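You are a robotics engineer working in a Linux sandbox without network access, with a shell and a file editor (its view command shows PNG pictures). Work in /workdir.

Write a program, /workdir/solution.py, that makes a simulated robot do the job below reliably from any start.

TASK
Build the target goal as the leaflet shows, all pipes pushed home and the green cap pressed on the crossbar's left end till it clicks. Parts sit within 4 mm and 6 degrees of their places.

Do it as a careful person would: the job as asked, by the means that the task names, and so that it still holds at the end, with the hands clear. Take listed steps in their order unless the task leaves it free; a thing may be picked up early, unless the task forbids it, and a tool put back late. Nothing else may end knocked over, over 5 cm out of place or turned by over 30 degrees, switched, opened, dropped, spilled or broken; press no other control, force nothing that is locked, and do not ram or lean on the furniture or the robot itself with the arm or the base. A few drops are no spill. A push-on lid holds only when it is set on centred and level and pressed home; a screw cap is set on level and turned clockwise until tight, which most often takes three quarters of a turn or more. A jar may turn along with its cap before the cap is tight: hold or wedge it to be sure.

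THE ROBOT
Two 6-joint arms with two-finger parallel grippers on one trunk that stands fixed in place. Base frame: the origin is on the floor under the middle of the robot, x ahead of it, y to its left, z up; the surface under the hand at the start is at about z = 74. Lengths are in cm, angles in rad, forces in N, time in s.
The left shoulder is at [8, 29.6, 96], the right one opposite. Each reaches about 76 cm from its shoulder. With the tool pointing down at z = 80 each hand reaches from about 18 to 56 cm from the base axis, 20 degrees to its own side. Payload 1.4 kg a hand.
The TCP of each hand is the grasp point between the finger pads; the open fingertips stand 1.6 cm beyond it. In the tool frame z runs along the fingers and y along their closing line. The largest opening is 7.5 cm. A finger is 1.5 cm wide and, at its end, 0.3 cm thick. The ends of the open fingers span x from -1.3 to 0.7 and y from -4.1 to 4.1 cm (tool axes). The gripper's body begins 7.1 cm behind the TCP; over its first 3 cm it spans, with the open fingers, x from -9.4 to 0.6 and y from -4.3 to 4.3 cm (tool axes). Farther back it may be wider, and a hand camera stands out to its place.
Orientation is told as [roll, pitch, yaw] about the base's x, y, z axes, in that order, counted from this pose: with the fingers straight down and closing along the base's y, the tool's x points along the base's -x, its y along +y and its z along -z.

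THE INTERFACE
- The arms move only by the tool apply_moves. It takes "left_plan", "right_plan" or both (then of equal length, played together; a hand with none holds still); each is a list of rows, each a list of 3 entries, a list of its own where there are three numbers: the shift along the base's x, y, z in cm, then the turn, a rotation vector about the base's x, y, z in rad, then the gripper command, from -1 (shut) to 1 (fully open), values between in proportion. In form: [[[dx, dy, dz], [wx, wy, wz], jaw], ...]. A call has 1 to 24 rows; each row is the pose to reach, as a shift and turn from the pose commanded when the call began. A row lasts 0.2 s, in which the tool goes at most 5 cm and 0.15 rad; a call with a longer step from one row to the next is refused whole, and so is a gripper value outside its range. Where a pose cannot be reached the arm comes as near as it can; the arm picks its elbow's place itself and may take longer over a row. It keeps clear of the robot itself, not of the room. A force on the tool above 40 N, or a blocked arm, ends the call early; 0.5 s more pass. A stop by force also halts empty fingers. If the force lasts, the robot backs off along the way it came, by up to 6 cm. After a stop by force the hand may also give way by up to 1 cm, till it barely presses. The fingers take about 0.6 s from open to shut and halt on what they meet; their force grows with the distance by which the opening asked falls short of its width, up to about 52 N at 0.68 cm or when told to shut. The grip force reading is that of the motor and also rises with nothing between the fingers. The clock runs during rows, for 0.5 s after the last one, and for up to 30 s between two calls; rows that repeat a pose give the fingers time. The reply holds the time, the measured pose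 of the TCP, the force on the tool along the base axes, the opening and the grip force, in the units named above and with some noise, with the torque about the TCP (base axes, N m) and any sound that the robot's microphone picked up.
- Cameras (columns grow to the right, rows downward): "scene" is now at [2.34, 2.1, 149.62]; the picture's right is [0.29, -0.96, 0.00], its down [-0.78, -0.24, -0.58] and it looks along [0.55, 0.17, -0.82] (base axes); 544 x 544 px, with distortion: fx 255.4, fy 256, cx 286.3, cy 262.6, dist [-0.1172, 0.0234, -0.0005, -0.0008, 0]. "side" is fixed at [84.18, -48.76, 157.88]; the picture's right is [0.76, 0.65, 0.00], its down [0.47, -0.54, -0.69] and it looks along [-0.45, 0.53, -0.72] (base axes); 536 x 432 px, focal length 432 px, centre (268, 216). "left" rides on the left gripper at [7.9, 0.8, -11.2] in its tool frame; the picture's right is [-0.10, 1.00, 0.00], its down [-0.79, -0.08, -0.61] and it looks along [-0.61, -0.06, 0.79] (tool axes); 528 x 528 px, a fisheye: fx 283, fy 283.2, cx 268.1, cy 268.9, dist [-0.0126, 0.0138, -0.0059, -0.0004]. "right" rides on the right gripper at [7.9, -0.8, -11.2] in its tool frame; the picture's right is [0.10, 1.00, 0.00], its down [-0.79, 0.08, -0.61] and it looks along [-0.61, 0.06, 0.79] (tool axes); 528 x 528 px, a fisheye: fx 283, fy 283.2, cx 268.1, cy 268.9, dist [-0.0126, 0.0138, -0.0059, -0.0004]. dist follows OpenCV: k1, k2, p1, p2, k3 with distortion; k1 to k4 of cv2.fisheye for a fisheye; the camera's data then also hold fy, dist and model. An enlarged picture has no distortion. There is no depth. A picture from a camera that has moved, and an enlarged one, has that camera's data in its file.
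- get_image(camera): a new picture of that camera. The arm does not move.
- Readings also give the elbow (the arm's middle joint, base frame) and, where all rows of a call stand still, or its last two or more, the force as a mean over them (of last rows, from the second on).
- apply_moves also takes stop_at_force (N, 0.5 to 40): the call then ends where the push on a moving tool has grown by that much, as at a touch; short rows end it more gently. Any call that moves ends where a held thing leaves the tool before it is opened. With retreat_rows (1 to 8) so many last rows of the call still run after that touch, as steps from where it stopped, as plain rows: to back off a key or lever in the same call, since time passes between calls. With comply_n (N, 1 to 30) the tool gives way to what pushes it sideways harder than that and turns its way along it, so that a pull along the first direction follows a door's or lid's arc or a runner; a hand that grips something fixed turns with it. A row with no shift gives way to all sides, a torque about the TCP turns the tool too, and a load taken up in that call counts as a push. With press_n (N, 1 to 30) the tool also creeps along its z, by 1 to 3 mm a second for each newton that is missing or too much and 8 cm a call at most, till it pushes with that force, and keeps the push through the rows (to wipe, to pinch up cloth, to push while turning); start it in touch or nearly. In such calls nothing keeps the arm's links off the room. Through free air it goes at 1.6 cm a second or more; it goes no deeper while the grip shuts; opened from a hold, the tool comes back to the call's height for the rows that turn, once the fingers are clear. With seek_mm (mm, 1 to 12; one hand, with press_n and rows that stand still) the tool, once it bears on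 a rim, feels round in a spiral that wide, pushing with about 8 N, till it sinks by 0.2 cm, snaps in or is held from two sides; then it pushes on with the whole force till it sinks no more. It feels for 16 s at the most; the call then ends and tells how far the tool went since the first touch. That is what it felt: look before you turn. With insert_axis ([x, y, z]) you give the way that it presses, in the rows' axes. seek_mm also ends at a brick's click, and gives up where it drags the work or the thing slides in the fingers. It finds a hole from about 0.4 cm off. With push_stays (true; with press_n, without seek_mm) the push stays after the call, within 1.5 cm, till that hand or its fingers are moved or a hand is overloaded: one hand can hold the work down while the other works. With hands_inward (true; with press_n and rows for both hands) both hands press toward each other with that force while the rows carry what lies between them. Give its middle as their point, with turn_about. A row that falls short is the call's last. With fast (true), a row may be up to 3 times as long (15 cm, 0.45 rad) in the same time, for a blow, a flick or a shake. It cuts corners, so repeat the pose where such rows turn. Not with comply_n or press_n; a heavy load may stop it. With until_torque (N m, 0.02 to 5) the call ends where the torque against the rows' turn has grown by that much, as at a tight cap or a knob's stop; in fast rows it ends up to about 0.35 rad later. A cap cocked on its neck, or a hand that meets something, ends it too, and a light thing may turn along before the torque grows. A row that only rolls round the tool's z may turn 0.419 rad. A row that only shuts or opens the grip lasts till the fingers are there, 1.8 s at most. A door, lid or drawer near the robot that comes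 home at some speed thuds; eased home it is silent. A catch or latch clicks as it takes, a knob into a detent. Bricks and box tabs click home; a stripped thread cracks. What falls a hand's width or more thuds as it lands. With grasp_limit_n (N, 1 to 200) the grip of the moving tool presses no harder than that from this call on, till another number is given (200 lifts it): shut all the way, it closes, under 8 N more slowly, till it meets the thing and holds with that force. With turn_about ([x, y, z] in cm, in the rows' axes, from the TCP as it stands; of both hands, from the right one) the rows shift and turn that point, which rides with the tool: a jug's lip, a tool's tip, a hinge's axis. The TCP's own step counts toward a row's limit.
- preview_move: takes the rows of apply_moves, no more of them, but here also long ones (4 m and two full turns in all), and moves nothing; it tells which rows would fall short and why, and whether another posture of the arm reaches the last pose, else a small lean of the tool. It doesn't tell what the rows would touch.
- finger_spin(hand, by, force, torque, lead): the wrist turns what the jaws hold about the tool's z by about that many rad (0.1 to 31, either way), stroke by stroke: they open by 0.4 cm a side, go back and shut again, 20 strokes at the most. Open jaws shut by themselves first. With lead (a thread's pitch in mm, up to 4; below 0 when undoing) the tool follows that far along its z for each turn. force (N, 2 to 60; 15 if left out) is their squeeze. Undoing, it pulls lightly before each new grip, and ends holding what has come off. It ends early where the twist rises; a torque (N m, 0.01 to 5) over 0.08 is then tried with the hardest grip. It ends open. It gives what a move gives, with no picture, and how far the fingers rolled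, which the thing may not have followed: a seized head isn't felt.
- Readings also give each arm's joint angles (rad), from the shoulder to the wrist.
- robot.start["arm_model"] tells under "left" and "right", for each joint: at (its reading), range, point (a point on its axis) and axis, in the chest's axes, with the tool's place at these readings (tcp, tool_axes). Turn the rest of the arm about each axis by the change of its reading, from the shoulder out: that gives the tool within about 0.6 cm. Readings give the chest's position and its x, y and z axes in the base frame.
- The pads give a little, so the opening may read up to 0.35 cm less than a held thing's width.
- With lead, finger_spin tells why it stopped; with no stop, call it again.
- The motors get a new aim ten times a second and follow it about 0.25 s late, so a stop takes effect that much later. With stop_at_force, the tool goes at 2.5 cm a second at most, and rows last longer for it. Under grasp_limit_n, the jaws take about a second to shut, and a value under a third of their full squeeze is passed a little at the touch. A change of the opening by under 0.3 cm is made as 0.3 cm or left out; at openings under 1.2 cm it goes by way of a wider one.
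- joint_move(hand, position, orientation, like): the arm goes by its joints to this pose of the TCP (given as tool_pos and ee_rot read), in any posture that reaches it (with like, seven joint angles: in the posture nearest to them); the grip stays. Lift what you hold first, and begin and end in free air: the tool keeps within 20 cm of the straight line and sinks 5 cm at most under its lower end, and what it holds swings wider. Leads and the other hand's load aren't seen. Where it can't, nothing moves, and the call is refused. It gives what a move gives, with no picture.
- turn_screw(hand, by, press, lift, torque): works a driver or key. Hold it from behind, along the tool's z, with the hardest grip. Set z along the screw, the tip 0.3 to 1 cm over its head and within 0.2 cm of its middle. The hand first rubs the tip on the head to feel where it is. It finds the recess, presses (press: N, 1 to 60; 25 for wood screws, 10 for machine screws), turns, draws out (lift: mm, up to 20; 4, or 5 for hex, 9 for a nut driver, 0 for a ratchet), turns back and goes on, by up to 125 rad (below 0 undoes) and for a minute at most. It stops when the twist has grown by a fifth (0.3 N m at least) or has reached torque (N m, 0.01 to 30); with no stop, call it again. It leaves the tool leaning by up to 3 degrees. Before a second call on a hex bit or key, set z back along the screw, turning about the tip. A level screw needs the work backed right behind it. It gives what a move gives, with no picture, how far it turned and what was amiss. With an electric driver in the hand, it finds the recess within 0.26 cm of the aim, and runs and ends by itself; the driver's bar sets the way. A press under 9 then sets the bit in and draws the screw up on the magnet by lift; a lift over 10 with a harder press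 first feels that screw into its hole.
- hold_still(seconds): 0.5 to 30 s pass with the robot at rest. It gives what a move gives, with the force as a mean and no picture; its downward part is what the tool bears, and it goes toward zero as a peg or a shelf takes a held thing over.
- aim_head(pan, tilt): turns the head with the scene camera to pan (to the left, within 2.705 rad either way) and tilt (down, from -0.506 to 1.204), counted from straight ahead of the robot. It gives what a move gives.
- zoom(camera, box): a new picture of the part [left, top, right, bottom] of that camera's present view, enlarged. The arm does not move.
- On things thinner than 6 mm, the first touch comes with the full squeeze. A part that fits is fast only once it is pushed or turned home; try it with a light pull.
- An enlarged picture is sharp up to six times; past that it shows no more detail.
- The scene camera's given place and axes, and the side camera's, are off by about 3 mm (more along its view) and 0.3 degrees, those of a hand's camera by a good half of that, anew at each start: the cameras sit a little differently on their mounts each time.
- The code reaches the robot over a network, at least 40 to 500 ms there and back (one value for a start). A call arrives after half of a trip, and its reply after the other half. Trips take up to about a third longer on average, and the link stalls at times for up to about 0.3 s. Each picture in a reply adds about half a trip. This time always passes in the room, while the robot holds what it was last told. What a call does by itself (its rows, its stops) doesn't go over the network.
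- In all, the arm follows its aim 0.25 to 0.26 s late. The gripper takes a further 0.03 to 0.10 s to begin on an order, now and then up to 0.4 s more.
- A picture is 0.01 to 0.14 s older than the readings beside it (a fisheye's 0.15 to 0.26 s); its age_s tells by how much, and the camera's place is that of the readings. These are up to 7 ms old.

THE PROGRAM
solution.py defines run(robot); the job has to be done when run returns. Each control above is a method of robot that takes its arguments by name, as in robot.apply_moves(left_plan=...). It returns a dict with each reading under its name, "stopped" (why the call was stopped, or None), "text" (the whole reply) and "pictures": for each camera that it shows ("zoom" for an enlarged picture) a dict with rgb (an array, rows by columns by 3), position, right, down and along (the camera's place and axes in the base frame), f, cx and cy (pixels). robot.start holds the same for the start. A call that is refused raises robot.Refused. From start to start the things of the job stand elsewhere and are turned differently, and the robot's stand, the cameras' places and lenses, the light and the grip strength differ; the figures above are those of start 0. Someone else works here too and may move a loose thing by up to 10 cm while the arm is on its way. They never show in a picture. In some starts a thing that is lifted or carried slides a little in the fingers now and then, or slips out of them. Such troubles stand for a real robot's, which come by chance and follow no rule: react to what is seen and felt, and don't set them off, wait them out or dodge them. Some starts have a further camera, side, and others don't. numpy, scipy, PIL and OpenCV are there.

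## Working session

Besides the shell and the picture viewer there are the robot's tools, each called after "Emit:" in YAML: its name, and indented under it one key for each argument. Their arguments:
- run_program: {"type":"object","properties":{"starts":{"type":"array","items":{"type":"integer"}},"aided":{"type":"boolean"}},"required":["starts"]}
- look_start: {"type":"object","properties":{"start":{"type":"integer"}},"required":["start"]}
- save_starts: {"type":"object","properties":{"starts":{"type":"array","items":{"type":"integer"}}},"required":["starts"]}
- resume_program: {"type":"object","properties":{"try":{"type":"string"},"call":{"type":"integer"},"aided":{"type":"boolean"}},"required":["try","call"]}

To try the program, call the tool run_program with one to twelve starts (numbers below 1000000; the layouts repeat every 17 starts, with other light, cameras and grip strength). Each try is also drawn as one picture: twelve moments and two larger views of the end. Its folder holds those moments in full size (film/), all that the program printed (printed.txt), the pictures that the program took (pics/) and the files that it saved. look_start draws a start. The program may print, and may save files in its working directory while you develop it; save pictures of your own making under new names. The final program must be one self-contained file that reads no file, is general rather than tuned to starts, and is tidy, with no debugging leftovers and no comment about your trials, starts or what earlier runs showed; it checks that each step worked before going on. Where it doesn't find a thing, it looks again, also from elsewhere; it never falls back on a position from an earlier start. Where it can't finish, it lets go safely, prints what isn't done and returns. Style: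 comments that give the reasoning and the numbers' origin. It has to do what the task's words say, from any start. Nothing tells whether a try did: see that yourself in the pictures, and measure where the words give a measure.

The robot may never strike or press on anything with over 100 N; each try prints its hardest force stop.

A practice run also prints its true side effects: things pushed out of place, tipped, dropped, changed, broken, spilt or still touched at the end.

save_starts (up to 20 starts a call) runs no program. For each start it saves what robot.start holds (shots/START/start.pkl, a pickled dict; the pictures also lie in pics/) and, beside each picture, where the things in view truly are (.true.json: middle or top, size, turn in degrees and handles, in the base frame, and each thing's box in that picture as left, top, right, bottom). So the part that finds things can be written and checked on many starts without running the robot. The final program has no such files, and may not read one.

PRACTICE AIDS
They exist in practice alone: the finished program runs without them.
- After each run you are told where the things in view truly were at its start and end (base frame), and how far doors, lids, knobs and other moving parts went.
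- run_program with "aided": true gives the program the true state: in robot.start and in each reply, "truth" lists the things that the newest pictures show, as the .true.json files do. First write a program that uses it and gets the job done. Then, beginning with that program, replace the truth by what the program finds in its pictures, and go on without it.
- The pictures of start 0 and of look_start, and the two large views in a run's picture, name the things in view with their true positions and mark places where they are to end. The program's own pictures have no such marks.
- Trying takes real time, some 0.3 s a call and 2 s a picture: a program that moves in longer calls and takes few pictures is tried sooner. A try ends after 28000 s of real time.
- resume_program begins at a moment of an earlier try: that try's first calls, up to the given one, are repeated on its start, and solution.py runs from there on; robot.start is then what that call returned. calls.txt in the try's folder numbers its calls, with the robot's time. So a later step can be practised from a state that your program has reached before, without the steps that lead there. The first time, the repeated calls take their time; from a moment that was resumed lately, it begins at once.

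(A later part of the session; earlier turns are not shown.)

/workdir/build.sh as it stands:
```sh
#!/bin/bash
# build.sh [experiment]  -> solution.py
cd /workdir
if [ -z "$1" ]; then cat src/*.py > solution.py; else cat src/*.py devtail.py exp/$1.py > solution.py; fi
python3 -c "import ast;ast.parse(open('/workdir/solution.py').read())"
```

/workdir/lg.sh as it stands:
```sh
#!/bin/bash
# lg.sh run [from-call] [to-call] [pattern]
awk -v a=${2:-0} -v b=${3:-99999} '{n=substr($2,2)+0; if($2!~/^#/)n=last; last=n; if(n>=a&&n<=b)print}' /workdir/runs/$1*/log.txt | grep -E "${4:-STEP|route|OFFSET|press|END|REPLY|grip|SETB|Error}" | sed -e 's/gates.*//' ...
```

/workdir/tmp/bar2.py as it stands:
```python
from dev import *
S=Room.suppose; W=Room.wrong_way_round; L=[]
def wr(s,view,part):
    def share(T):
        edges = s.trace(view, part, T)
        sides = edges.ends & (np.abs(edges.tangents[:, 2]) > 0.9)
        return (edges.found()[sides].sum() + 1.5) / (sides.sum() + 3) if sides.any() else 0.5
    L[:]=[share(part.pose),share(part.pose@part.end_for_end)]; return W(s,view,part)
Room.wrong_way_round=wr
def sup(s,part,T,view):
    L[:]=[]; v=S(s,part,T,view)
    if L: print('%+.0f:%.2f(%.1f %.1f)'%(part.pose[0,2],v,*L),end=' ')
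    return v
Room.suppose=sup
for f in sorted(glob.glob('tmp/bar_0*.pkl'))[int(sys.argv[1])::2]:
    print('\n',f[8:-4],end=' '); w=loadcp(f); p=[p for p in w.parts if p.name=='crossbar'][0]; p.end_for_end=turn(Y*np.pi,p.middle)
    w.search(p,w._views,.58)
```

View /workdir/runs/038_start126/film.png

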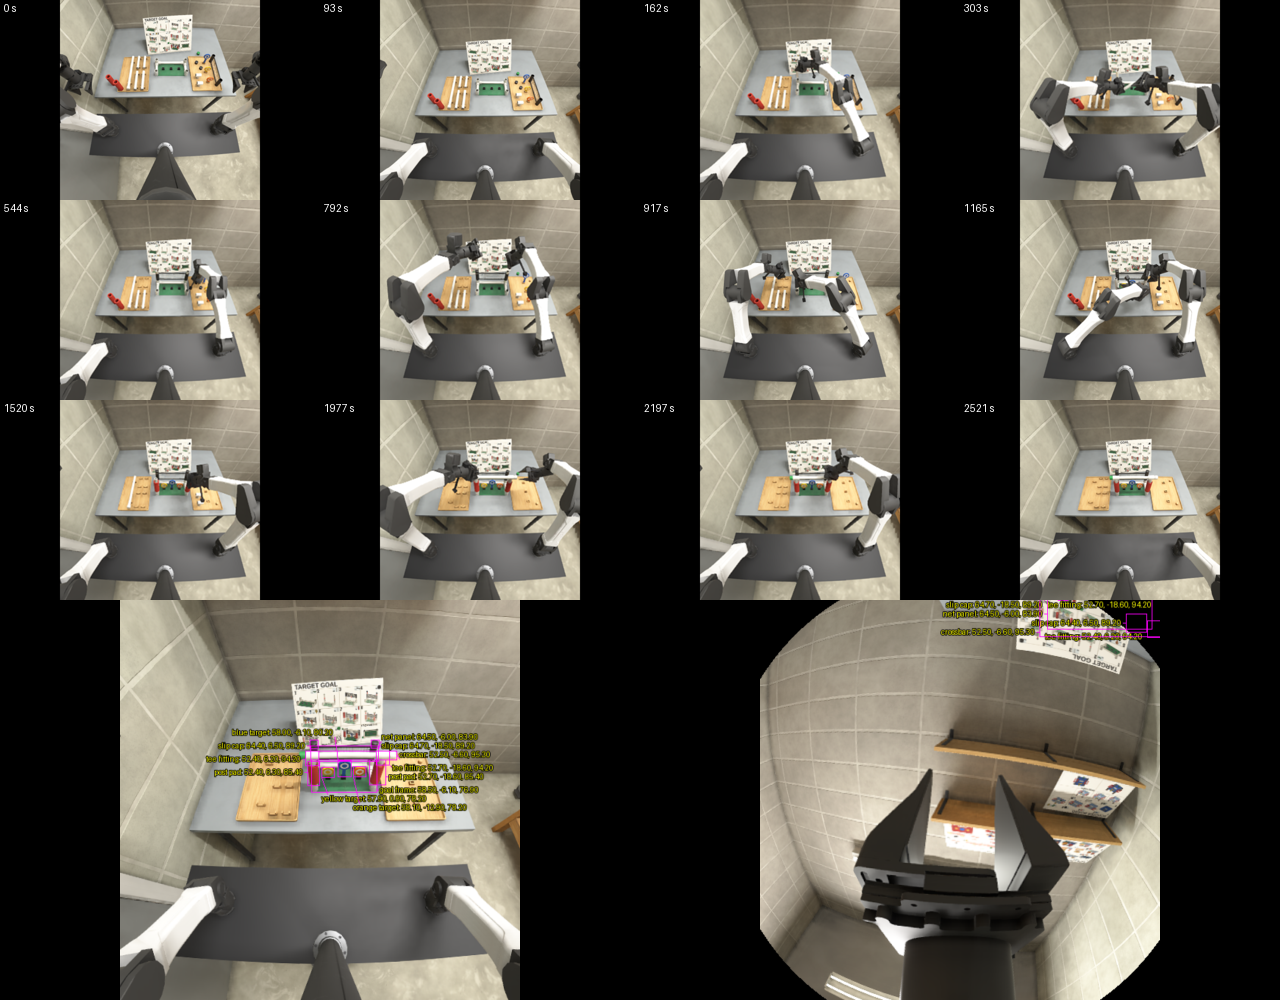

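```bash
cd /workdir; F='s/ \(leafle\|net\|pad\|yellow\|blueta\|blackc\|longpi\|crossb\|tee\|greenc\):[0-9]*\/[0-9]*//g'; W=200 ./lg.sh 038_start126 100 119 . | sed -e "$F" | cut -c1-150; echo; W=250 ./lg.sh 038_start126 258 277 . | sed -e 's/ \(leafle\|net\|pad\|yellow\|blueta\|longpi\|crossb\|tee\|greenc\):[0-9]*\/[0-9]*//g' | cut -c1-150; echo;  W=110 ./lg.sh 038_start129 300 430 'OFFSET|press|SETB|route|END'
```

```text
#100 move left 1 [62.33 22.18 76.75] err [0.22 0.01 0.23] dq [ 2 0 11 -8 1 2] e [-1 0 -7 0 -1 -1] F [-2. 1. -0.]
#101 view l483 n2
#101 view l483 n1 shortp:88/79
#102 move left 1 [62.18 22.33 76.33] err [ 0.06 0.12 -0.19] dq [-1 1 5 2 1 0] e [-2 7 -6 1 0 0] F [0. 0. 1.]
#103 view l500 n3
#103 view l500 n1 shortp:83/86
#104 grip left (0, 200) 1.98 54.0
#105 move left 6 [62.22 22.41 80.71] err [ 0.07 -0.01 0.04] dq [ 0 -68 -52 120 0 0] e [ 0 1 -3 0 0 0] F [ 2. -0. -0.]
#106 view l283 n2 frame:72/57 shortp:83/37
#106 view l283 n1 shortp:95/80
#106 route short pipe [64.73 22.16 81.09] pass at[-0.1 0. 6.3] z[ 0.7 0. -0.7] x[-0.7 0. -0.7] w2.1 0.2s
#108 move left 26 [44.29 1.35 89.85] err [-0.1 0.07 -0.42] dq [ 329 -677 1024 -736 -661 -566] e [ 0 8 -1 6 3 4] F [-0. 0. -1.]
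#110 move right 30 [42.87 -4.49 92.36] err [-0.03 -0.21 -0.4 ] dq [ 478 920 1112 -1786 -723 890] e [ 0 -2 14 -5 20 3] F [-2. -0. 0.]
#112 view r283 n2 frame:67/58 shortp:61/35
#112 view l512 n3 frame:74/61 orange:39/13
#112 view r283 l512 n2 shortp:85/45
#113 move right 1 [43.03 -4.28 92.79] err [-0.02 0.02 0.01] dq [ -2 9 -28 10 -30 -6] e [ 2 -2 5 -7 5 3] F [-0. 0. -0.]
#114 move right 5 [45.04 -0.72 91.99] err [ 0.05 -0.24 0.65] dq [ 79 137 -124 -39 68 42] e [-11 -10 -2 -1 -24 -1] F [-1. -4. 1.]
#115 view r283 n2 frame:70/55 shortp:87/50
#115 view r283 n2 shortp:73/37
#116 move right 3 [45.71 0.27 91.41] err [-0.17 -0.46 0.49] dq [ 16 91 -76 -23 -27 16] e [-16 -9 3 2 -38 4] F [-2. -6. 0.]
#117 view r283 n2 frame:68/49 shortp:93/50
#117 view r283 n2 shortp:61/49
#117 SETBACK something keeps the fingers from the short pipe
#118 grip left (0, 200) 1.98 54.1
#119 view s283 n2 frame:69/41 orange:38/14 shortp:60/16
#119 route short pipe [46.82 2.02 90.51] pass at[-0.1 0. 8.7] z[ 0.7 0. -0.7] x[-0.7 0. -0.7] w2.1 0.3s

#259 view l881 n3 frame:68/44 orange:71/25 shortp:84/50
#259 view r712 n2
#259 view l881 r712 n2 blackc:83/42
#260 move left 5 [37.19 8.5 90.61] err [-0.05 -0.01 0.03] dq [ 133 136 -46 -173 101 114] e [-2 1 -2 3 -9 -4] F [0. 1. 1.]
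#261 view l692 n3 shortp:77/50
#261 view l692 n2 blackc:76/49
#262 grip left (0, 200) 2.74 54.1
#263 grip right (4.54,) 4.54 0.0
#264 move right 3 [37.9 2.24 91.98] err [ 0.26 0. -0.11] dq [ -96 -96 70 111 -80 -100] e [ -2 8 -11 9 1 -4] F [1. 1. 1.]
#265 view l283 n3 frame:64/55 orange:28/5 shortp:41/13 shortp:60/43
#265 view l283 n3 blackc:91/50
#267 move right 28 [ 24.04 -32.83 131.81] err [-0.07 -0.12 0.11] dq [ -580 -1142 -880 1619 1052 -1172] e [-46 -4 3 -6 -46 -14] F [ 0. 0. -2.]
#267 route black cap [38.16 6.62 90.93] pass at[-0.8 0. 1.3] z[ 1. 0. -0.3] x[-0.3 0. -1. ] w2.8 0.8s
#268 move left 16 [32.8 -9.09 87.37] err [ 0.07 0.13 -0.08] dq [ 481 314 -321 52 420 969] e [-4 2 5 -9 -2 0] F [-0. 1. -0.]
#270 move right 21 [ 33.65 -14.51 90.72] err [ 0.05 -0.02 0.11] dq [ 250 759 1071 -689 -729 950] e [-1 4 -9 12 -3 -7] F [ 0. -1. -1.]
#272 view r905 n1 frame:96/50
#272 view l768 n2 frame:85/41 orange:88/45
#272 view r905 l768 n3 blackc:91/45
#273 move right 2 [ 32.39 -13.96 90.41] err [-0.12 -0.14 -0.03] dq [ 5 -40 108 -143 -58 19] e [-4 0 -1 15 2 -1] F [ 0. -1. -0.]
#274 move right 5 [ 33.14 -10.86 87.76] err [-0.03 -0.44 0.19] dq [ 126 105 45 -286 38 169] e [-16 -11 3 17 -4 -7] F [-2. -3. 2.]
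#275 view r821 n2 frame:86/29
#275 view r821 n1 blackc:93/50
#275 SETBACK something keeps the fingers from the black cap
#276 grip left (0, 200) 2.76 54.8
#277 view s283 n2 frame:62/43 shortp:66/16 shortp:51/20

#302 route yellow target [ 44.96 -36.7 82.81] fit 0.3s
#310 OFFSET [-0.34 -0.23 5.58] [-0.09 0.33 -0.05] 
#313 OFFSET [0.29 0.35 3.07] [ 0.08 -0.15 -0.19] 
#316 OFFSET [0.02 0.06 1.99] [-0.71 0.83 -0.43] 
#319 OFFSET [-0. -0.04 1.03] [ 0.06 -0.35 -0.06] 
#321 press 4 F [0.7 0.6 0.5] [-0.12 -0.03 0.03] [-0.06 0.16 0.06] 5.25
#322 press 8 F [ 1.7 -0.1 3.2] [-0.28 -0.03 -0.19] [-0.03 0.54 0.2 ] 5.25
#323 press 2.0 F [-0.7 -0.4 1.4] [-0.17 -0.05 -0.11] [-0.12 0.28 0.08] 5.25
#324 press 0 F [-0.6 -0.4 0.2] [-0.13 -0.04 -0.03] [-0.09 0.19 0.05] 5.25
#330 END [-0.03 -0.04 0.01] [ 0. 0. -0.49]
#331 route orange target [ 34.69 -36.59 78.19] pick right at[-0. -0.2 6. ] z[ 0. 0. -1.] x[-0. -1. 0.] w0.8 0.
#343 route orange target [ 34.84 -36.58 82.64] fit 0.2s
#351 OFFSET [-0.1 0.26 5.69] [ 2.09 -0.29 -0.39] 
#354 OFFSET [0.19 0.29 2.91] [1.03 0.45 0.21] 
#357 OFFSET [0.21 0.14 2.2 ] [ 0.61 0.75 -0.05] 
#359 press 4 F [2.1 1.1 6.9] [-0.04 0.19 1.75] [0.54 0.91 0.06] 0.7
#361 OFFSET [0.04 0.08 1.84] [ 0.65 0.89 -0.02] 
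#363 press 4 F [1.9 1.4 5.3] [0.06 0.11 1.89] [ 0.6 0.71 -0.54] 0.7
#365 OFFSET [0.05 0.07 1.86] [ 0.54 0.7 -0.6 ] 
#368 OFFSET [ 0.12 -0.02 1.88] [ 0.25 0.53 -0.25] 
#370 press 4 F [1.8 1.6 6.3] [ 0.01 -0.06 1.78] [ 0.13 0.62 -0.86] 0.7
#372 OFFSET [ 0.1 -0.03 1.85] [ 0.24 0.49 -0.82] 
#375 OFFSET [0.1 0.05 1.87] [ 0.42 0.44 -0.24] 
#377 press 4 F [1.9 1.4 6.3] [0.04 0. 1.78] [ 0.31 0.63 -0.18] 0.7
#379 OFFSET [0.08 0.06 1.85] [ 0.43 0.58 -0.16] 
#382 OFFSET [0.11 0.18 2.06] [ 0.82 0.42 -0.12] 
#385 OFFSET [0.11 0.15 2.07] [0.79 0.53 0.28] 
#388 OFFSET [-0. 0.08 2.08] [0.56 0.65 0.12] 
#390 press 4 F [1.2 1. 4.2] [-0.07 0.1 1.84] [ 0.49 0.79 -0.1 ] 0.7
#392 OFFSET [-0.1 0.01 1.84] [ 0.31 0.84 -0.19] 
#395 OFFSET [0.22 0.06 1.92] [0.35 0.27 0.04] 
#397 press 4 F [1.6 1.5 3.7] [0.25 0.11 1.88] [ 0.4 0.16 -0.5 ] 0.7
#399 OFFSET [0.19 0.05 1.86] [ 0.27 0.22 -0.52] 
#402 OFFSET [0.16 0.23 2.08] [0.42 0.11 0.13] 
#403 SETBACK the orange target does not go in
#424 press 4 F [1.1 0.4 1.2] [-0.08 -0.06 -0.13] [-0.07 0.19 0.09] 5.28
#425 press 8 F [1.5 0.2 4.5] [-0.13 -0.06 -0.16] [0.01 0.32 0.13] 5.28
#426 press 2.0 F [0.1 0.3 1.9] [-0.06 -0.1 -0.11] [-0.1 0.2 0.14] 5.28
#427 press 0 F [0.3 0.6 0.9] [-0.03 -0.06 -0.09] [-0.04 0.11 0.16] 5.28
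```

```bash
cd /workdir && ./build.sh f1 && python3 - 0 < tmp/bar2.py | awk '{print $1,$(NF-1),$NF}' && df -h . | tail -1 && rm -rf runs/036_*/pics && df -h . | tail -1; free -g | head -2; awk 'length>120' src/*.py | wc -l
```

```text
               total        used        free      shared  buff/cache   available
Mem:               3           0           2           0           1           3
0awk: cmd. line:1: (FILENAME=- FNR=1) fatal: attempt to access field -1
```

```bash
cd /workdir && ./build.sh f1 && python3 - 0 < tmp/bar2.py | awk 'NF>2{print $1,$(NF-1),$NF}'; df -h . | tail -1; grep -c wrong_way_round solution.py
```

```text
036_start103 -1:0.80(0.8 0.1)
036_start105 -1:0.83(0.9 0.1)
036_start108 -1:0.81(0.9 0.1)
036_start114 -1:0.77(0.9 0.2)
038_start119 -1:0.76(0.9 0.2)
038_start126 -1:0.80(0.8 0.1)
038_start129 -1:0.86(0.9 0.1)
038_start132 -1:0.81(0.8 0.1)
038_start135 -1:0.87(0.9 0.1)
/dev/vda        252G   11G   71G  14% /
2
```

Emit:
run_program:
  starts: [136,137,138,139,140,141,142,143,144,145,146,147]

```text
start 136: the program ran to its end; ended at 2011 s after 1044 calls; force stops 0; side effects: none; picture: runs/039_start136/film.png
truly, at the start (base frame, cm): goal frame middle [54.4, 10.5, 76.9], turned -85.0 degrees; long pipe middle [36.3, 37.6, 76.9], turned -90.0 degrees; short pipe middle [54.8, 37.6, 76.9], turned -90.0 degrees; post pad middle [35.1, 54.7, 79.5], turned -30.0 degrees; tee fitting middle [31.8, -13.0, 77.3], turned -90.0 degrees; slip cap middle [46.3, -13.0, 75.7], turned -90.0 degrees; long pipe middle [36.3, 32.1, 76.9], turned -90.0 degrees; short pipe middle [54.8, 32.1, 76.9], turned -90.0 degrees; post pad middle [56.9, 49.9, 80.1], turned -101.0 degrees; tee fitting middle [39.3, -13.0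, 77.3], turned -90.0 degrees; slip cap middle [51.7, -12.4, 75.7], turned 61.0 degrees; net panel middle [44.8, -28.5, 78.6], turned 0.0 degrees; yellow target middle [44.8, -21.5, 78.4], turned -90.0 degrees; blue target middle [54.8, -21.5, 80.4], turned -90.0 degrees; orange target middle [34.8, -21.5, 78.4], turned -90.0 degrees; crossbar middle [44.8, 43.1, 76.9], turned -90.0 degrees
truly, at the end (base frame, cm): goal frame middle [54.4, 10.5, 76.9], turned -85.0 degrees; long pipe middle [49.5, -2.5, 85.4], turned 129.0 degrees; short pipe middle [61.5, -1.5, 83.4], turned -142.0 degrees; post pad middle [49.5, -2.5, 85.4], turned -145.0 degrees; tee fitting middle [49.5, -2.5, 94.2], turned -85.0 degrees; slip cap middle [61.5, -1.4, 89.2], turned -75.0 degrees; long pipe middle [47.3, 22.4, 85.4], turned 161.0 degrees; short pipe middle [59.3, 23.4, 83.4], turned 160.0 degrees; post pad middle [47.4, 22.4, 85.4], turned -125.0 degrees; tee fitting middle [47.3, 22.4, 94.2], turned -85.0 degrees; slip cap middle [59.3, 23.4, 89.2], turned 62.0 degrees; net panel middle [60.4, 11.1, 83.9], turned 95.0 degrees; yellow target middle [53.3, 17.2, 78.2], turned -85.0 degrees; blue target middle [53.9, 10.4, 80.2], turned -85.0 degrees; orange target middle [54.5, 3.6, 78.2], turned -85.0 degrees; crossbar middle [48.4, 9.7, 95.3], turned -175.0 degrees
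True
missing [] setbacks [978, 1034]

start 137: the program ran to its end; ended at 1829 s after 989 calls; force stops 0; side effects: none; picture: runs/039_start137/film.png
truly, at the start (base frame, cm): goal frame middle [45.8, -0.7, 76.9], turned -83.0 degrees; long pipe middle [32.4, 27.4, 76.9], turned -91.0 degrees; short pipe middle [50.9, 27.1, 76.9], turned -91.0 degrees; post pad middle [48.4, 45.7, 79.5], turned -2.0 degrees; tee fitting middle [26.8, -23.0, 77.3], turned -90.0 degrees; slip cap middle [45.6, -29.8, 75.7], turned 162.0 degrees; long pipe middle [32.3, 21.9, 76.9], turned -91.0 degrees; short pipe middle [50.8, 21.6, 76.9], turned -91.0 degrees; post pad middle [32.0, 39.2, 80.1], turned -34.0 degrees; tee fitting middle [34.3, -23.0, 77.3], turned -90.0 degrees; slip cap middle [47.3, -23.0, 75.7], turned -90.0 degrees; net panel middle [43.9, -45.5, 78.0], turned -175.0 degrees; yellow target middle [39.8, -31.5, 78.4], turned -90.0 degrees; blue target middle [49.8, -31.5, 80.4], turned -90.0 degrees; orange target middle [29.8, -31.5, 78.4], turned -90.0 degrees; crossbar middle [41.0, 32.7, 76.9], turned -91.0 degrees
truly, at the end (base frame, cm): goal frame middle [45.8, -0.7, 76.9], turned -83.0 degrees; long pipe middle [41.4, -13.8, 85.4], turned -87.0 degrees; short pipe middle [53.3, -12.3, 83.4], turned -72.0 degrees; post pad middle [41.3, -13.8, 85.4], turned -68.0 degrees; tee fitting middle [41.4, -13.8, 94.2], turned 97.0 degrees; slip cap middle [53.3, -12.3, 89.2], turned -37.0 degrees; long pipe middle [38.2, 11.0, 85.4], turned -165.0 degrees; short pipe middle [50.1, 12.5, 83.4], turned 148.0 degrees; post pad middle [38.2, 10.9, 85.4], turned -128.0 degrees; tee fitting middle [38.2, 11.0, 94.2], turned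 -82.0 degrees; slip cap middle [50.1, 12.5, 89.2], turned -17.0 degrees; net panel middle [51.7, 0.2, 83.9], turned -83.0 degrees; yellow target middle [44.4, 6.0, 78.2], turned -83.0 degrees; blue target middle [45.2, -0.8, 80.2], turned -83.0 degrees; orange target middle [46.1, -7.5, 78.2], turned 97.0 degrees; crossbar middle [39.8, -1.6, 95.4], turned 7.0 degrees
True
missing [] setbacks [939, 978]

start 138: the program ran to its end; ended at 2041 s after 1069 calls; force stops 0; side effects: none; picture: runs/039_start138/film.png
truly, at the start (base frame, cm): goal frame middle [38.0, -0.7, 76.9], turned -99.0 degrees; long pipe middle [30.8, 27.0, 76.9], turned -92.0 degrees; short pipe middle [49.3, 26.4, 76.9], turned -92.0 degrees; post pad middle [34.5, 38.7, 80.1], turned 68.0 degrees; tee fitting middle [26.8, -23.0, 77.3], turned -90.0 degrees; slip cap middle [41.3, -23.0, 75.7], turned -90.0 degrees; long pipe middle [30.6, 21.5, 76.9], turned -92.0 degrees; short pipe middle [49.1, 20.9, 76.9], turned -92.0 degrees; post pad middle [49.6, 47.0, 79.5], turned -164.0 degrees; tee fitting middle [34.3, -23.0, 77.3], turned -90.0 degrees; slip cap middle [46.2, -25.4, 75.7], turned -54.0 degrees; net panel middle [40.7, -45.5, 78.0], turned -3.0 degrees; yellow target middle [39.8, -31.5, 78.4], turned -90.0 degrees; blue target middle [49.8, -31.5, 80.4], turned -90.0 degrees; orange target middle [29.8, -31.5, 78.4], turned -90.0 degrees; crossbar middle [39.4, 32.2, 76.9], turned -92.0 degrees
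truly, at the end (base frame, cm): goal frame middle [38.0, -0.7, 76.9], turned -99.0 degrees; long pipe middle [30.0, -12.0, 85.4], turned 168.0 degrees; short pipe middle [41.9, -14.0, 83.4], turned -22.0 degrees; post pad middle [34.2, 12.6, 85.4], turned 93.0 degrees; tee fitting middle [29.9, -12.0, 94.2], turned -99.0 degrees; slip cap middle [46.0, 10.7, 89.2], turned -99.0 degrees; long pipe middle [34.2, 12.6, 85.4], turned -67.0 degrees; short pipe middle [46.0, 10.7, 83.4], turned 146.0 degrees; post pad middle [30.1, -12.0, 85.4], turned 132.0 degrees; tee fitting middle [34.3, 12.6, 94.2], turned -98.0 degrees; slip cap middle [41.9, -14.0, 89.2], turned 166.0 degrees; net panel middle [43.9, -1.7, 83.9], turned 81.0 degrees; yellow target middle [38.6, 6.1, 78.2], turned -99.0 degrees; blue target middle [37.5, -0.6, 80.2], turned -99.0 degrees; orange target middle [36.4, -7.3, 78.2], turned 81.0 degrees; crossbar middle [32.0, 0.2, 95.4], turned -174.0 degrees
True
missing [] setbacks [134, 997, 1057]

start 139: the program ran to its end; ended at 1988 s after 961 calls; force stops 0; side effects: none; picture: runs/039_start139/film.png
truly, at the start (base frame, cm): goal frame middle [46.4, -9.9, 76.9], turned -108.0 degrees; long pipe middle [36.3, 17.6, 76.9], turned -90.0 degrees; short pipe middle [54.8, 17.6, 76.9], turned -90.0 degrees; post pad middle [39.0, 34.7, 79.5], turned 74.0 degrees; tee fitting middle [31.8, -33.0, 77.3], turned -90.0 degrees; slip cap middle [46.9, -35.1, 75.7], turned -125.0 degrees; long pipe middle [36.3, 12.1, 76.9], turned -90.0 degrees; short pipe middle [54.8, 12.1, 76.9], turned -90.0 degrees; post pad middle [29.2, 35.0, 79.5], turned -122.0 degrees; tee fitting middle [39.3, -33.0, 77.3], turned -90.0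 degrees; slip cap middle [52.3, -33.0, 75.7], turned -90.0 degrees; net panel middle [50.9, -56.2, 78.0], turned 0.0 degrees; yellow target middle [44.8, -41.5, 78.4], turned -90.0 degrees; blue target middle [54.8, -41.5, 80.4], turned -90.0 degrees; orange target middle [34.8, -41.5, 78.4], turned -90.0 degrees; crossbar middle [44.8, 23.1, 76.9], turned -90.0 degrees
truly, at the end (base frame, cm): goal frame middle [46.3, -9.9, 76.9], turned -108.0 degrees; long pipe middle [36.9, -20.0, 85.4], turned 42.0 degrees; short pipe middle [48.3, -23.6, 83.4], turned -171.0 degrees; post pad middle [44.4, 3.8, 85.4], turned 23.0 degrees; tee fitting middle [36.9, -20.0, 94.2], turned -108.0 degrees; slip cap middle [48.3, -23.6, 89.2], turned -68.0 degrees; long pipe middle [44.4, 3.8, 85.4], turned -12.0 degrees; short pipe middle [55.8, 0.2, 83.4], turned 93.0 degrees; post pad middle [36.9, -20.0, 85.4], turned -134.0 degrees; tee fitting middle [44.3, 3.9, 94.2], turned -107.0 degrees; slip cap middle [55.9, 0.2, 89.2], turned -67.0 degrees; net panel middle [52.1, -11.7, 83.9], turned 72.0 degrees; yellow target middle [47.9, -3.3, 78.2], turned -108.0 degrees; blue target middle [45.8, -9.8, 80.2], turned -108.0 degrees; orange target middle [43.8, -16.2, 78.2], turned 72.0 degrees; crossbar middle [40.5, -8.2, 95.4], turned -17.0 degrees
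True
missing [] setbacks [950]

start 140: the program ran to its end; ended at 1949 s after 1023 calls; force stops 0; side effects: none; picture: runs/039_start140/film.png
truly, at the start (base frame, cm): goal frame middle [43.9, -10.4, 76.9], turned -94.0 degrees; long pipe middle [30.8, 16.4, 76.9], turned -87.0 degrees; short pipe middle [49.3, 17.2, 76.9], turned -87.0 degrees; post pad middle [52.3, 36.9, 79.5], turned 70.0 degrees; tee fitting middle [26.8, -33.0, 77.3], turned -90.0 degrees; slip cap middle [41.3, -33.0, 75.7], turned -90.0 degrees; long pipe middle [31.1, 10.9, 76.9], turned -87.0 degrees; short pipe middle [49.6, 11.7, 76.9], turned -87.0 degrees; post pad middle [48.5, 28.7, 80.1], turned -15.0 degrees; tee fitting middle [34.3, -33.0, 77.3], turned -90.0 degrees; slip cap middle [47.3, -33.0, 75.7], turned -90.0 degrees; net panel middle [44.3, -56.6, 78.0], turned -5.0 degrees; yellow target middle [39.8, -41.5, 78.4], turned -90.0 degrees; blue target middle [49.8, -41.5, 80.4], turned -90.0 degrees; orange target middle [29.8, -41.5, 78.4], turned -90.0 degrees; crossbar middle [39.1, 22.3, 76.9], turned -87.0 degrees
truly, at the end (base frame, cm): goal frame middle [43.9, -10.4, 76.9], turned -94.0 degrees; long pipe middle [37.1, -22.5, 85.4], turned -118.0 degrees; short pipe middle [49.1, -23.2, 83.4], turned 60.0 degrees; post pad middle [37.1, -22.4, 85.4], turned -27.0 degrees; tee fitting middle [37.1, -22.5, 94.2], turned 86.0 degrees; slip cap middle [49.1, -23.2, 89.2], turned -52.0 degrees; long pipe middle [38.7, 2.5, 85.4], turned -23.0 degrees; short pipe middle [50.6, 1.7, 83.4], turned 137.0 degrees; post pad middle [38.6, 2.5, 85.4], turned -48.0 degrees; tee fitting middle [38.7, 2.5, 94.2], turned -93.0 degrees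; slip cap middle [50.7, 1.7, 89.2], turned -78.0 degrees; net panel middle [49.8, -10.8, 83.9], turned 86.0 degrees; yellow target middle [43.7, -3.6, 78.2], turned -94.0 degrees; blue target middle [43.3, -10.4, 80.2], turned -94.0 degrees; orange target middle [42.9, -17.2, 78.2], turned 86.0 degrees; crossbar middle [37.8, -10.2, 95.4], turned -4.0 degrees
True
missing [] setbacks [957, 1011]

start 141: the program ran to its end; ended at 2249 s after 977 calls; force stops 0; side effects: none; picture: runs/039_start141/film.png
truly, at the start (base frame, cm): goal frame middle [37.6, -4.9, 76.9], turned -82.0 degrees; long pipe middle [27.9, 23.0, 76.9], turned -88.0 degrees; short pipe middle [46.4, 23.7, 76.9], turned -88.0 degrees; post pad middle [24.0, 35.1, 80.1], turned -142.0 degrees; tee fitting middle [21.8, -28.0, 77.3], turned -90.0 degrees; slip cap middle [36.3, -28.0, 75.7], turned -90.0 degrees; long pipe middle [28.1, 17.5, 76.9], turned -88.0 degrees; short pipe middle [46.6, 18.2, 76.9], turned -88.0 degrees; post pad middle [43.1, 34.5, 80.1], turned -88.0 degrees; tee fitting middle [29.3, -28.0, 77.3], turned -90.0 degrees; slip cap middle [38.8, -32.3, 75.7], turned 7.0 degrees; net panel middle [36.2, -51.2, 78.0], turned -178.0 degrees; yellow target middle [34.8, -36.5, 78.4], turned -90.0 degrees; blue target middle [44.8, -36.5, 80.4], turned -90.0 degrees; orange target middle [24.8, -36.5, 78.4], turned -90.0 degrees; crossbar middle [36.2, 28.8, 76.9], turned -88.0 degrees
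truly, at the end (base frame, cm): goal frame middle [37.6, -4.9, 76.9], turned -82.0 degrees; long pipe middle [33.3, -18.1, 85.4], turned 30.0 degrees; short pipe middle [45.3, -16.4, 83.4], turned 70.0 degrees; post pad middle [29.9, 6.7, 85.4], turned 97.0 degrees; tee fitting middle [33.2, -18.2, 94.2], turned -83.0 degrees; slip cap middle [41.8, 8.4, 89.2], turned -115.0 degrees; long pipe middle [29.9, 6.7, 85.4], turned 58.0 degrees; short pipe middle [41.8, 8.3, 83.4], turned -4.0 degrees; post pad middle [33.3, -18.0, 85.4], turned 161.0 degrees; tee fitting middle [29.8, 6.7, 94.2], turned -82.0 degrees; slip cap middle [45.3, -16.4, 89.2], turned -14.0 degrees; net panel middle [43.5, -4.0, 83.9], turned -82.0 degrees; yellow target middle [36.1, 1.8, 78.2], turned 98.0 degrees; blue target middle [37.1, -5.0, 80.2], turned -82.0 degrees; orange target middle [38.0, -11.6, 78.2], turned 98.0 degrees; crossbar middle [31.5, -5.9, 95.3], turned 8.0 degrees
True
missing [] setbacks [967]

start 142: the program ran to its end; ended at 1902 s after 1029 calls; force stops 0; side effects: none; picture: runs/039_start142/film.png
truly, at the start (base frame, cm): goal frame middle [46.9, -5.8, 76.9], turned -92.0 degrees; long pipe middle [29.9, 22.2, 76.9], turned -89.0 degrees; short pipe middle [48.4, 22.4, 76.9], turned -89.0 degrees; post pad middle [41.5, 41.4, 79.5], turned 1.0 degrees; tee fitting middle [26.8, -28.0, 77.3], turned -90.0 degrees; slip cap middle [41.3, -28.0, 75.7], turned -90.0 degrees; long pipe middle [29.9, 16.7, 76.9], turned -89.0 degrees; short pipe middle [48.4, 16.9, 76.9], turned -89.0 degrees; post pad middle [40.3, 33.2, 80.1], turned 1.0 degrees; tee fitting middle [34.3, -28.0, 77.3], turned -90.0 degrees; slip cap middle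 [45.6, -34.4, 75.7], turned 127.0 degrees; net panel middle [39.8, -43.5, 78.6], turned 0.0 degrees; yellow target middle [39.8, -36.5, 78.4], turned -90.0 degrees; blue target middle [49.8, -36.5, 80.4], turned -90.0 degrees; orange target middle [29.8, -36.5, 78.4], turned -90.0 degrees; crossbar middle [38.3, 27.8, 76.9], turned -89.0 degrees
truly, at the end (base frame, cm): goal frame middle [46.9, -5.8, 76.9], turned -92.0 degrees; long pipe middle [40.5, -18.1, 85.4], turned -93.0 degrees; short pipe middle [52.5, -18.5, 83.4], turned 16.0 degrees; post pad middle [40.5, -18.0, 85.4], turned -91.0 degrees; tee fitting middle [40.5, -18.1, 94.2], turned 88.0 degrees; slip cap middle [53.3, 6.5, 89.2], turned -118.0 degrees; long pipe middle [41.3, 6.9, 85.4], turned -171.0 degrees; short pipe middle [53.3, 6.5, 83.4], turned 137.0 degrees; post pad middle [41.3, 7.0, 85.4], turned -32.0 degrees; tee fitting middle [41.2, 6.9, 94.2], turned -92.0 degrees; slip cap middle [52.5, -18.5, 89.2], turned -73.0 degrees; net panel middle [53.0, -6.1, 83.9], turned 88.0 degrees; yellow target middle [46.6, 1.0, 78.2], turned -92.0 degrees; blue target middle [46.6, -5.8, 80.3], turned -92.0 degrees; orange target middle [46.1, -12.6, 78.2], turned 88.0 degrees; crossbar middle [40.8, -5.8, 95.3], turned -2.0 degrees
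True
missing [] setbacks [92, 450, 1018]

start 143: the program ran to its end; ended at 3212 s after 1535 calls; force stops 1, the hardest at 44 N; side effects: goal top on the floor; picture: runs/039_start143/film.png
truly, at the start (base frame, cm): goal frame middle [58.7, -6.1, 76.9], turned -90.0 degrees; long pipe middle [46.3, 22.6, 76.9], turned -90.0 degrees; short pipe middle [64.8, 22.6, 76.9], turned -90.0 degrees; post pad middle [39.6, 34.8, 80.1], turned 162.0 degrees; tee fitting middle [41.8, -28.0, 77.3], turned -90.0 degrees; slip cap middle [58.7, -32.5, 75.7], turned 1.0 degrees; long pipe middle [46.3, 17.1, 76.9], turned -90.0 degrees; short pipe middle [64.8, 17.1, 76.9], turned -90.0 degrees; post pad middle [44.8, 42.0, 79.5], turned -136.0 degrees; tee fitting middle [49.3, -28.0, 77.3], turned -90.0 degrees; slip cap middle [64.9, -29.4, 75.7], turned -173.0 degrees; net panel middle [54.8, -43.5, 78.6], turned 0.0 degrees; yellow target middle [54.8, -36.5, 78.4], turned -90.0 degrees; blue target middle [64.8, -36.5, 80.4], turned -90.0 degrees; orange target middle [44.8, -36.5, 78.4], turned -90.0 degrees; crossbar middle [54.8, 28.1, 76.9], turned -90.0 degrees
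truly, at the end (base frame, cm): goal frame middle [58.7, -6.1, 76.9], turned -90.0 degrees; long pipe middle [52.6, -18.5, 85.4], turned 62.0 degrees; short pipe middle [64.6, -18.7, 83.4], turned -113.0 degrees; post pad middle [52.5, 6.5, 85.4], turned 116.0 degrees; tee fitting middle [52.5, -18.4, 94.2], turned -90.0 degrees; slip cap middle [64.8, 6.3, 89.2], turned 12.0 degrees; long pipe middle [52.5, 6.4, 85.4], turned 135.0 degrees; short pipe middle [64.8, 6.3, 83.4], turned -50.0 degrees; post pad middle [52.6, -18.6, 85.4], turned 149.0 degrees; tee fitting middle [52.2, 6.4, 94.2], turned -89.0 degrees; slip cap middle [-313.7, -36.3, 1.4], turned 180.0 degrees; net panel middle [64.6, -6.2, 83.9], turned 89.0 degrees; yellow target middle [58.2, 0.6, 78.2], turned -90.0 degrees; blue target middle [58.2, -6.2, 80.2], turned -90.0 degrees; orange target middle [58.1, -13.0, 78.2], turned -90.0 degrees; crossbar middle [52.3, -6.2, 95.3], turned -179.0 degrees
A step keeps failing: the black cap is not where it was
A step keeps failing: no way to bring the black cap to its place
False
missing ['black cap'] setbacks [66, 269, 281, 293, 305, 328, 330, 384, 459, 474, 480, 522, 535, 592, 608, 627, 1340, 1348, 1369, 1383, 1430, 1471, 1481, 1532]

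start 144: the program ran to its end; ended at 1975 s after 953 calls; force stops 0; side effects: none; picture: runs/039_start144/film.png
truly, at the start (base frame, cm): goal frame middle [44.8, -5.4, 76.9], turned -95.0 degrees; long pipe middle [36.1, 21.1, 76.9], turned -90.0 degrees; short pipe middle [54.6, 21.2, 76.9], turned -90.0 degrees; post pad middle [46.1, 42.3, 79.5], turned -55.0 degrees; tee fitting middle [31.8, -28.0, 77.3], turned -90.0 degrees; slip cap middle [50.0, -33.0, 75.7], turned 169.0 degrees; long pipe middle [36.1, 15.6, 76.9], turned -90.0 degrees; short pipe middle [54.6, 15.7, 76.9], turned -90.0 degrees; post pad middle [38.5, 40.8, 79.5], turned -112.0 degrees; tee fitting middle [39.3, -28.0, 77.3], turned -90.0 degrees; slip cap middle [52.3, -28.0, 75.7], turned -90.0 degrees; net panel middle [44.8, -43.5, 78.6], turned 0.0 degrees; yellow target middle [44.8, -36.5, 78.4], turned -90.0 degrees; blue target middle [54.8, -36.5, 80.4], turned -90.0 degrees; orange target middle [34.8, -36.5, 78.4], turned -90.0 degrees; crossbar middle [44.6, 26.6, 76.9], turned -90.0 degrees
truly, at the end (base frame, cm): goal frame middle [44.8, -5.4, 76.9], turned -95.0 degrees; long pipe middle [37.6, -17.4, 85.4], turned 48.0 degrees; short pipe middle [49.6, -18.4, 83.4], turned -162.0 degrees; post pad middle [37.7, -17.3, 85.4], turned -149.0 degrees; tee fitting middle [37.5, -17.4, 94.2], turned -95.0 degrees; slip cap middle [49.6, -18.4, 89.2], turned -93.0 degrees; long pipe middle [39.9, 7.6, 85.4], turned 130.0 degrees; short pipe middle [51.8, 6.5, 83.4], turned 138.0 degrees; post pad middle [39.9, 7.6, 85.4], turned -157.0 degrees; tee fitting middle [39.9, 7.6, 94.2], turned -95.0 degrees; slip cap middle [51.8, 6.5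, 89.2], turned -51.0 degrees; net panel middle [50.7, -5.9, 83.9], turned 85.0 degrees; yellow target middle [44.8, 1.4, 78.2], turned -96.0 degrees; blue target middle [44.2, -5.4, 80.2], turned -95.0 degrees; orange target middle [43.6, -12.2, 78.2], turned 85.0 degrees; crossbar middle [38.6, -5.1, 95.3], turned -5.0 degrees
True
missing [] setbacks [942]

start 145: the program ran to its end; ended at 2166 s after 1105 calls; force stops 0; side effects: none; picture: runs/039_start145/film.png
truly, at the start (base frame, cm): goal frame middle [55.1, -5.2, 76.9], turned -89.0 degrees; long pipe middle [42.9, 22.0, 76.9], turned -92.0 degrees; short pipe middle [61.4, 21.4, 76.9], turned -92.0 degrees; post pad middle [38.1, 32.9, 80.1], turned -110.0 degrees; tee fitting middle [36.8, -28.0, 77.3], turned -90.0 degrees; slip cap middle [52.6, -27.5, 75.7], turned -78.0 degrees; long pipe middle [42.8, 16.5, 76.9], turned -92.0 degrees; short pipe middle [61.2, 15.9, 76.9], turned -92.0 degrees; post pad middle [59.1, 40.7, 79.5], turned -88.0 degrees; tee fitting middle [44.3, -28.0, 77.3], turned -90.0 degrees; slip cap middle [54.2, -32.5, 75.7], turned -68.0 degrees; net panel middle [49.8, -43.5, 78.6], turned 0.0 degrees; yellow target middle [49.8, -36.5, 78.4], turned -90.0 degrees; blue target middle [59.8, -36.5, 80.4], turned -90.0 degrees; orange target middle [39.8, -36.5, 78.4], turned -90.0 degrees; crossbar middle [51.6, 27.2, 76.9], turned -92.0 degrees
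truly, at the end (base frame, cm): goal frame middle [55.1, -5.2, 76.9], turned -89.0 degrees; long pipe middle [49.3, -17.8, 85.4], turned 64.0 degrees; short pipe middle [61.3, -17.6, 83.4], turned -166.0 degrees; post pad middle [48.9, 7.3, 85.4], turned 158.0 degrees; tee fitting middle [49.2, -17.8, 94.2], turned -90.0 degrees; slip cap middle [61.0, 7.4, 89.2], turned -73.0 degrees; long pipe middle [48.9, 7.2, 85.4], turned 148.0 degrees; short pipe middle [60.9, 7.4, 83.4], turned -153.0 degrees; post pad middle [49.3, -17.8, 85.4], turned -147.0 degrees; tee fitting middle [48.8, 7.2, 94.2], turned -89.0 degrees; slip cap middle [61.4, -17.6, 89.2], turned 5.0 degrees; net panel middle [61.2, -5.1, 83.9], turned 91.0 degrees; yellow target middle [54.5, 1.6, 78.2], turned -89.0 degrees; blue target middle [54.6, -5.2, 80.2], turned -89.0 degrees; orange target middle [54.7, -12.0, 78.2], turned -89.0 degrees; crossbar middle [49.0, -5.4, 95.3], turned -179.0 degrees
True
missing [] setbacks [280, 1093]

start 146: the program ran to its end; ended at 1874 s after 988 calls; force stops 0; side effects: none; picture: runs/039_start146/film.png
truly, at the start (base frame, cm): goal frame middle [46.0, -6.0, 76.9], turned -96.0 degrees; long pipe middle [37.4, 23.1, 76.9], turned -90.0 degrees; short pipe middle [55.9, 23.3, 76.9], turned -90.0 degrees; post pad middle [32.5, 34.3, 80.1], turned 24.0 degrees; tee fitting middle [31.8, -28.0, 77.3], turned -90.0 degrees; slip cap middle [44.7, -28.4, 75.7], turned 167.0 degrees; long pipe middle [37.5, 17.6, 76.9], turned -90.0 degrees; short pipe middle [56.0, 17.8, 76.9], turned -90.0 degrees; post pad middle [42.4, 34.8, 80.1], turned 175.0 degrees; tee fitting middle [39.3, -28.0, 77.3], turned -90.0 degrees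; slip cap middle [50.2, -32.4, 75.7], turned 180.0 degrees; net panel middle [44.8, -43.5, 78.6], turned 0.0 degrees; yellow target middle [44.8, -36.5, 78.4], turned -90.0 degrees; blue target middle [54.8, -36.5, 80.4], turned -90.0 degrees; orange target middle [34.8, -36.5, 78.4], turned -90.0 degrees; crossbar middle [45.9, 28.7, 76.9], turned -90.0 degrees
truly, at the end (base frame, cm): goal frame middle [46.0, -6.0, 76.9], turned -96.0 degrees; long pipe middle [38.8, -17.9, 85.4], turned 71.0 degrees; short pipe middle [50.8, -19.0, 83.4], turned -165.0 degrees; post pad middle [38.8, -17.8, 85.4], turned -93.0 degrees; tee fitting middle [38.8, -17.9, 94.2], turned -96.0 degrees; slip cap middle [53.2, 5.9, 89.2], turned 105.0 degrees; long pipe middle [41.2, 7.1, 85.4], turned 136.0 degrees; short pipe middle [53.2, 5.9, 83.4], turned 134.0 degrees; post pad middle [41.3, 7.1, 85.4], turned 104.0 degrees; tee fitting middle [41.2, 7.1, 94.2], turned -96.0 degrees; slip cap middle [50.8, -19.0, 89.2], turned -77.0 degrees; net panel middle [52.0, -6.6, 83.9], turned 84.0 degrees; yellow target middle [46.2, 0.8, 78.2], turned -96.0 degrees; blue target middle [45.6, -6.0, 80.2], turned -96.0 degrees; orange target middle [44.8, -12.7, 78.2], turned 84.0 degrees; crossbar middle [39.9, -5.6, 95.3], turned -5.0 degrees
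True
missing [] setbacks [104, 978]

start 147: the program ran to its end; ended at 2095 s after 981 calls; force stops 0; side effects: goal end is still touched; picture: runs/039_start147/film.png
truly, at the start (base frame, cm): goal frame middle [44.1, -4.6, 76.9], turned -94.0 degrees; long pipe middle [31.3, 22.6, 76.9], turned -90.0 degrees; short pipe middle [49.8, 22.6, 76.9], turned -90.0 degrees; post pad middle [24.4, 34.9, 80.1], turned 165.0 degrees; tee fitting middle [26.8, -28.0, 77.3], turned -90.0 degrees; slip cap middle [41.2, -29.9, 75.7], turned -139.0 degrees; long pipe middle [31.3, 17.1, 76.9], turned -90.0 degrees; short pipe middle [49.8, 17.1, 76.9], turned -90.0 degrees; post pad middle [35.9, 41.3, 79.5], turned 13.0 degrees; tee fitting middle [34.3, -28.0, 77.3], turned -90.0 degrees; slip cap middle [47.3, -28.0, 75.7], turned -90.0 degrees; net panel middle [39.8, -43.5, 78.6], turned 0.0 degrees; yellow target middle [39.8, -36.5, 78.4], turned -90.0 degrees; blue target middle [49.8, -36.5, 80.4], turned -90.0 degrees; orange target middle [29.8, -36.5, 78.4], turned -90.0 degrees; crossbar middle [39.8, 28.1, 76.9], turned -90.0 degrees
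truly, at the end (base frame, cm): goal frame middle [44.1, -4.6, 76.9], turned -94.0 degrees; long pipe middle [37.4, -16.7, 85.4], turned -69.0 degrees; short pipe middle [49.3, -17.5, 83.4], turned 65.0 degrees; post pad middle [39.1, 8.3, 85.4], turned 39.0 degrees; tee fitting middle [37.6, -16.7, 94.2], turned -94.0 degrees; slip cap middle [49.3, -17.5, 89.2], turned -130.0 degrees; long pipe middle [39.2, 8.3, 85.4], turned -118.0 degrees; short pipe middle [50.9, 7.5, 83.4], turned 136.0 degrees; post pad middle [37.4, -16.7, 85.4], turned -131.0 degrees; tee fitting middle [39.4, 8.3, 94.2], turned -94.0 degrees; slip cap middle [51.0, 7.5, 89.2], turned 1.0 degrees; net panel middle [50.1, -5.0, 83.9], turned 86.0 degrees; yellow target middle [44.0, 2.2, 78.2], turned -94.0 degrees; blue target middle [43.6, -4.6, 80.2], turned -94.0 degrees; orange target middle [43.1, -11.4, 78.2], turned 86.0 degrees; crossbar middle [38.5, -4.4, 95.3], turned 176.0 degrees
A step keeps failing: something keeps the fingers from the green cap
False
A step keeps failing: no place to set the green cap down
missing ['green cap'] setbacks [858, 872, 895, 912, 927, 942, 955, 970, 973, 974, 975, 976, 977, 978, 979, 980]
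```

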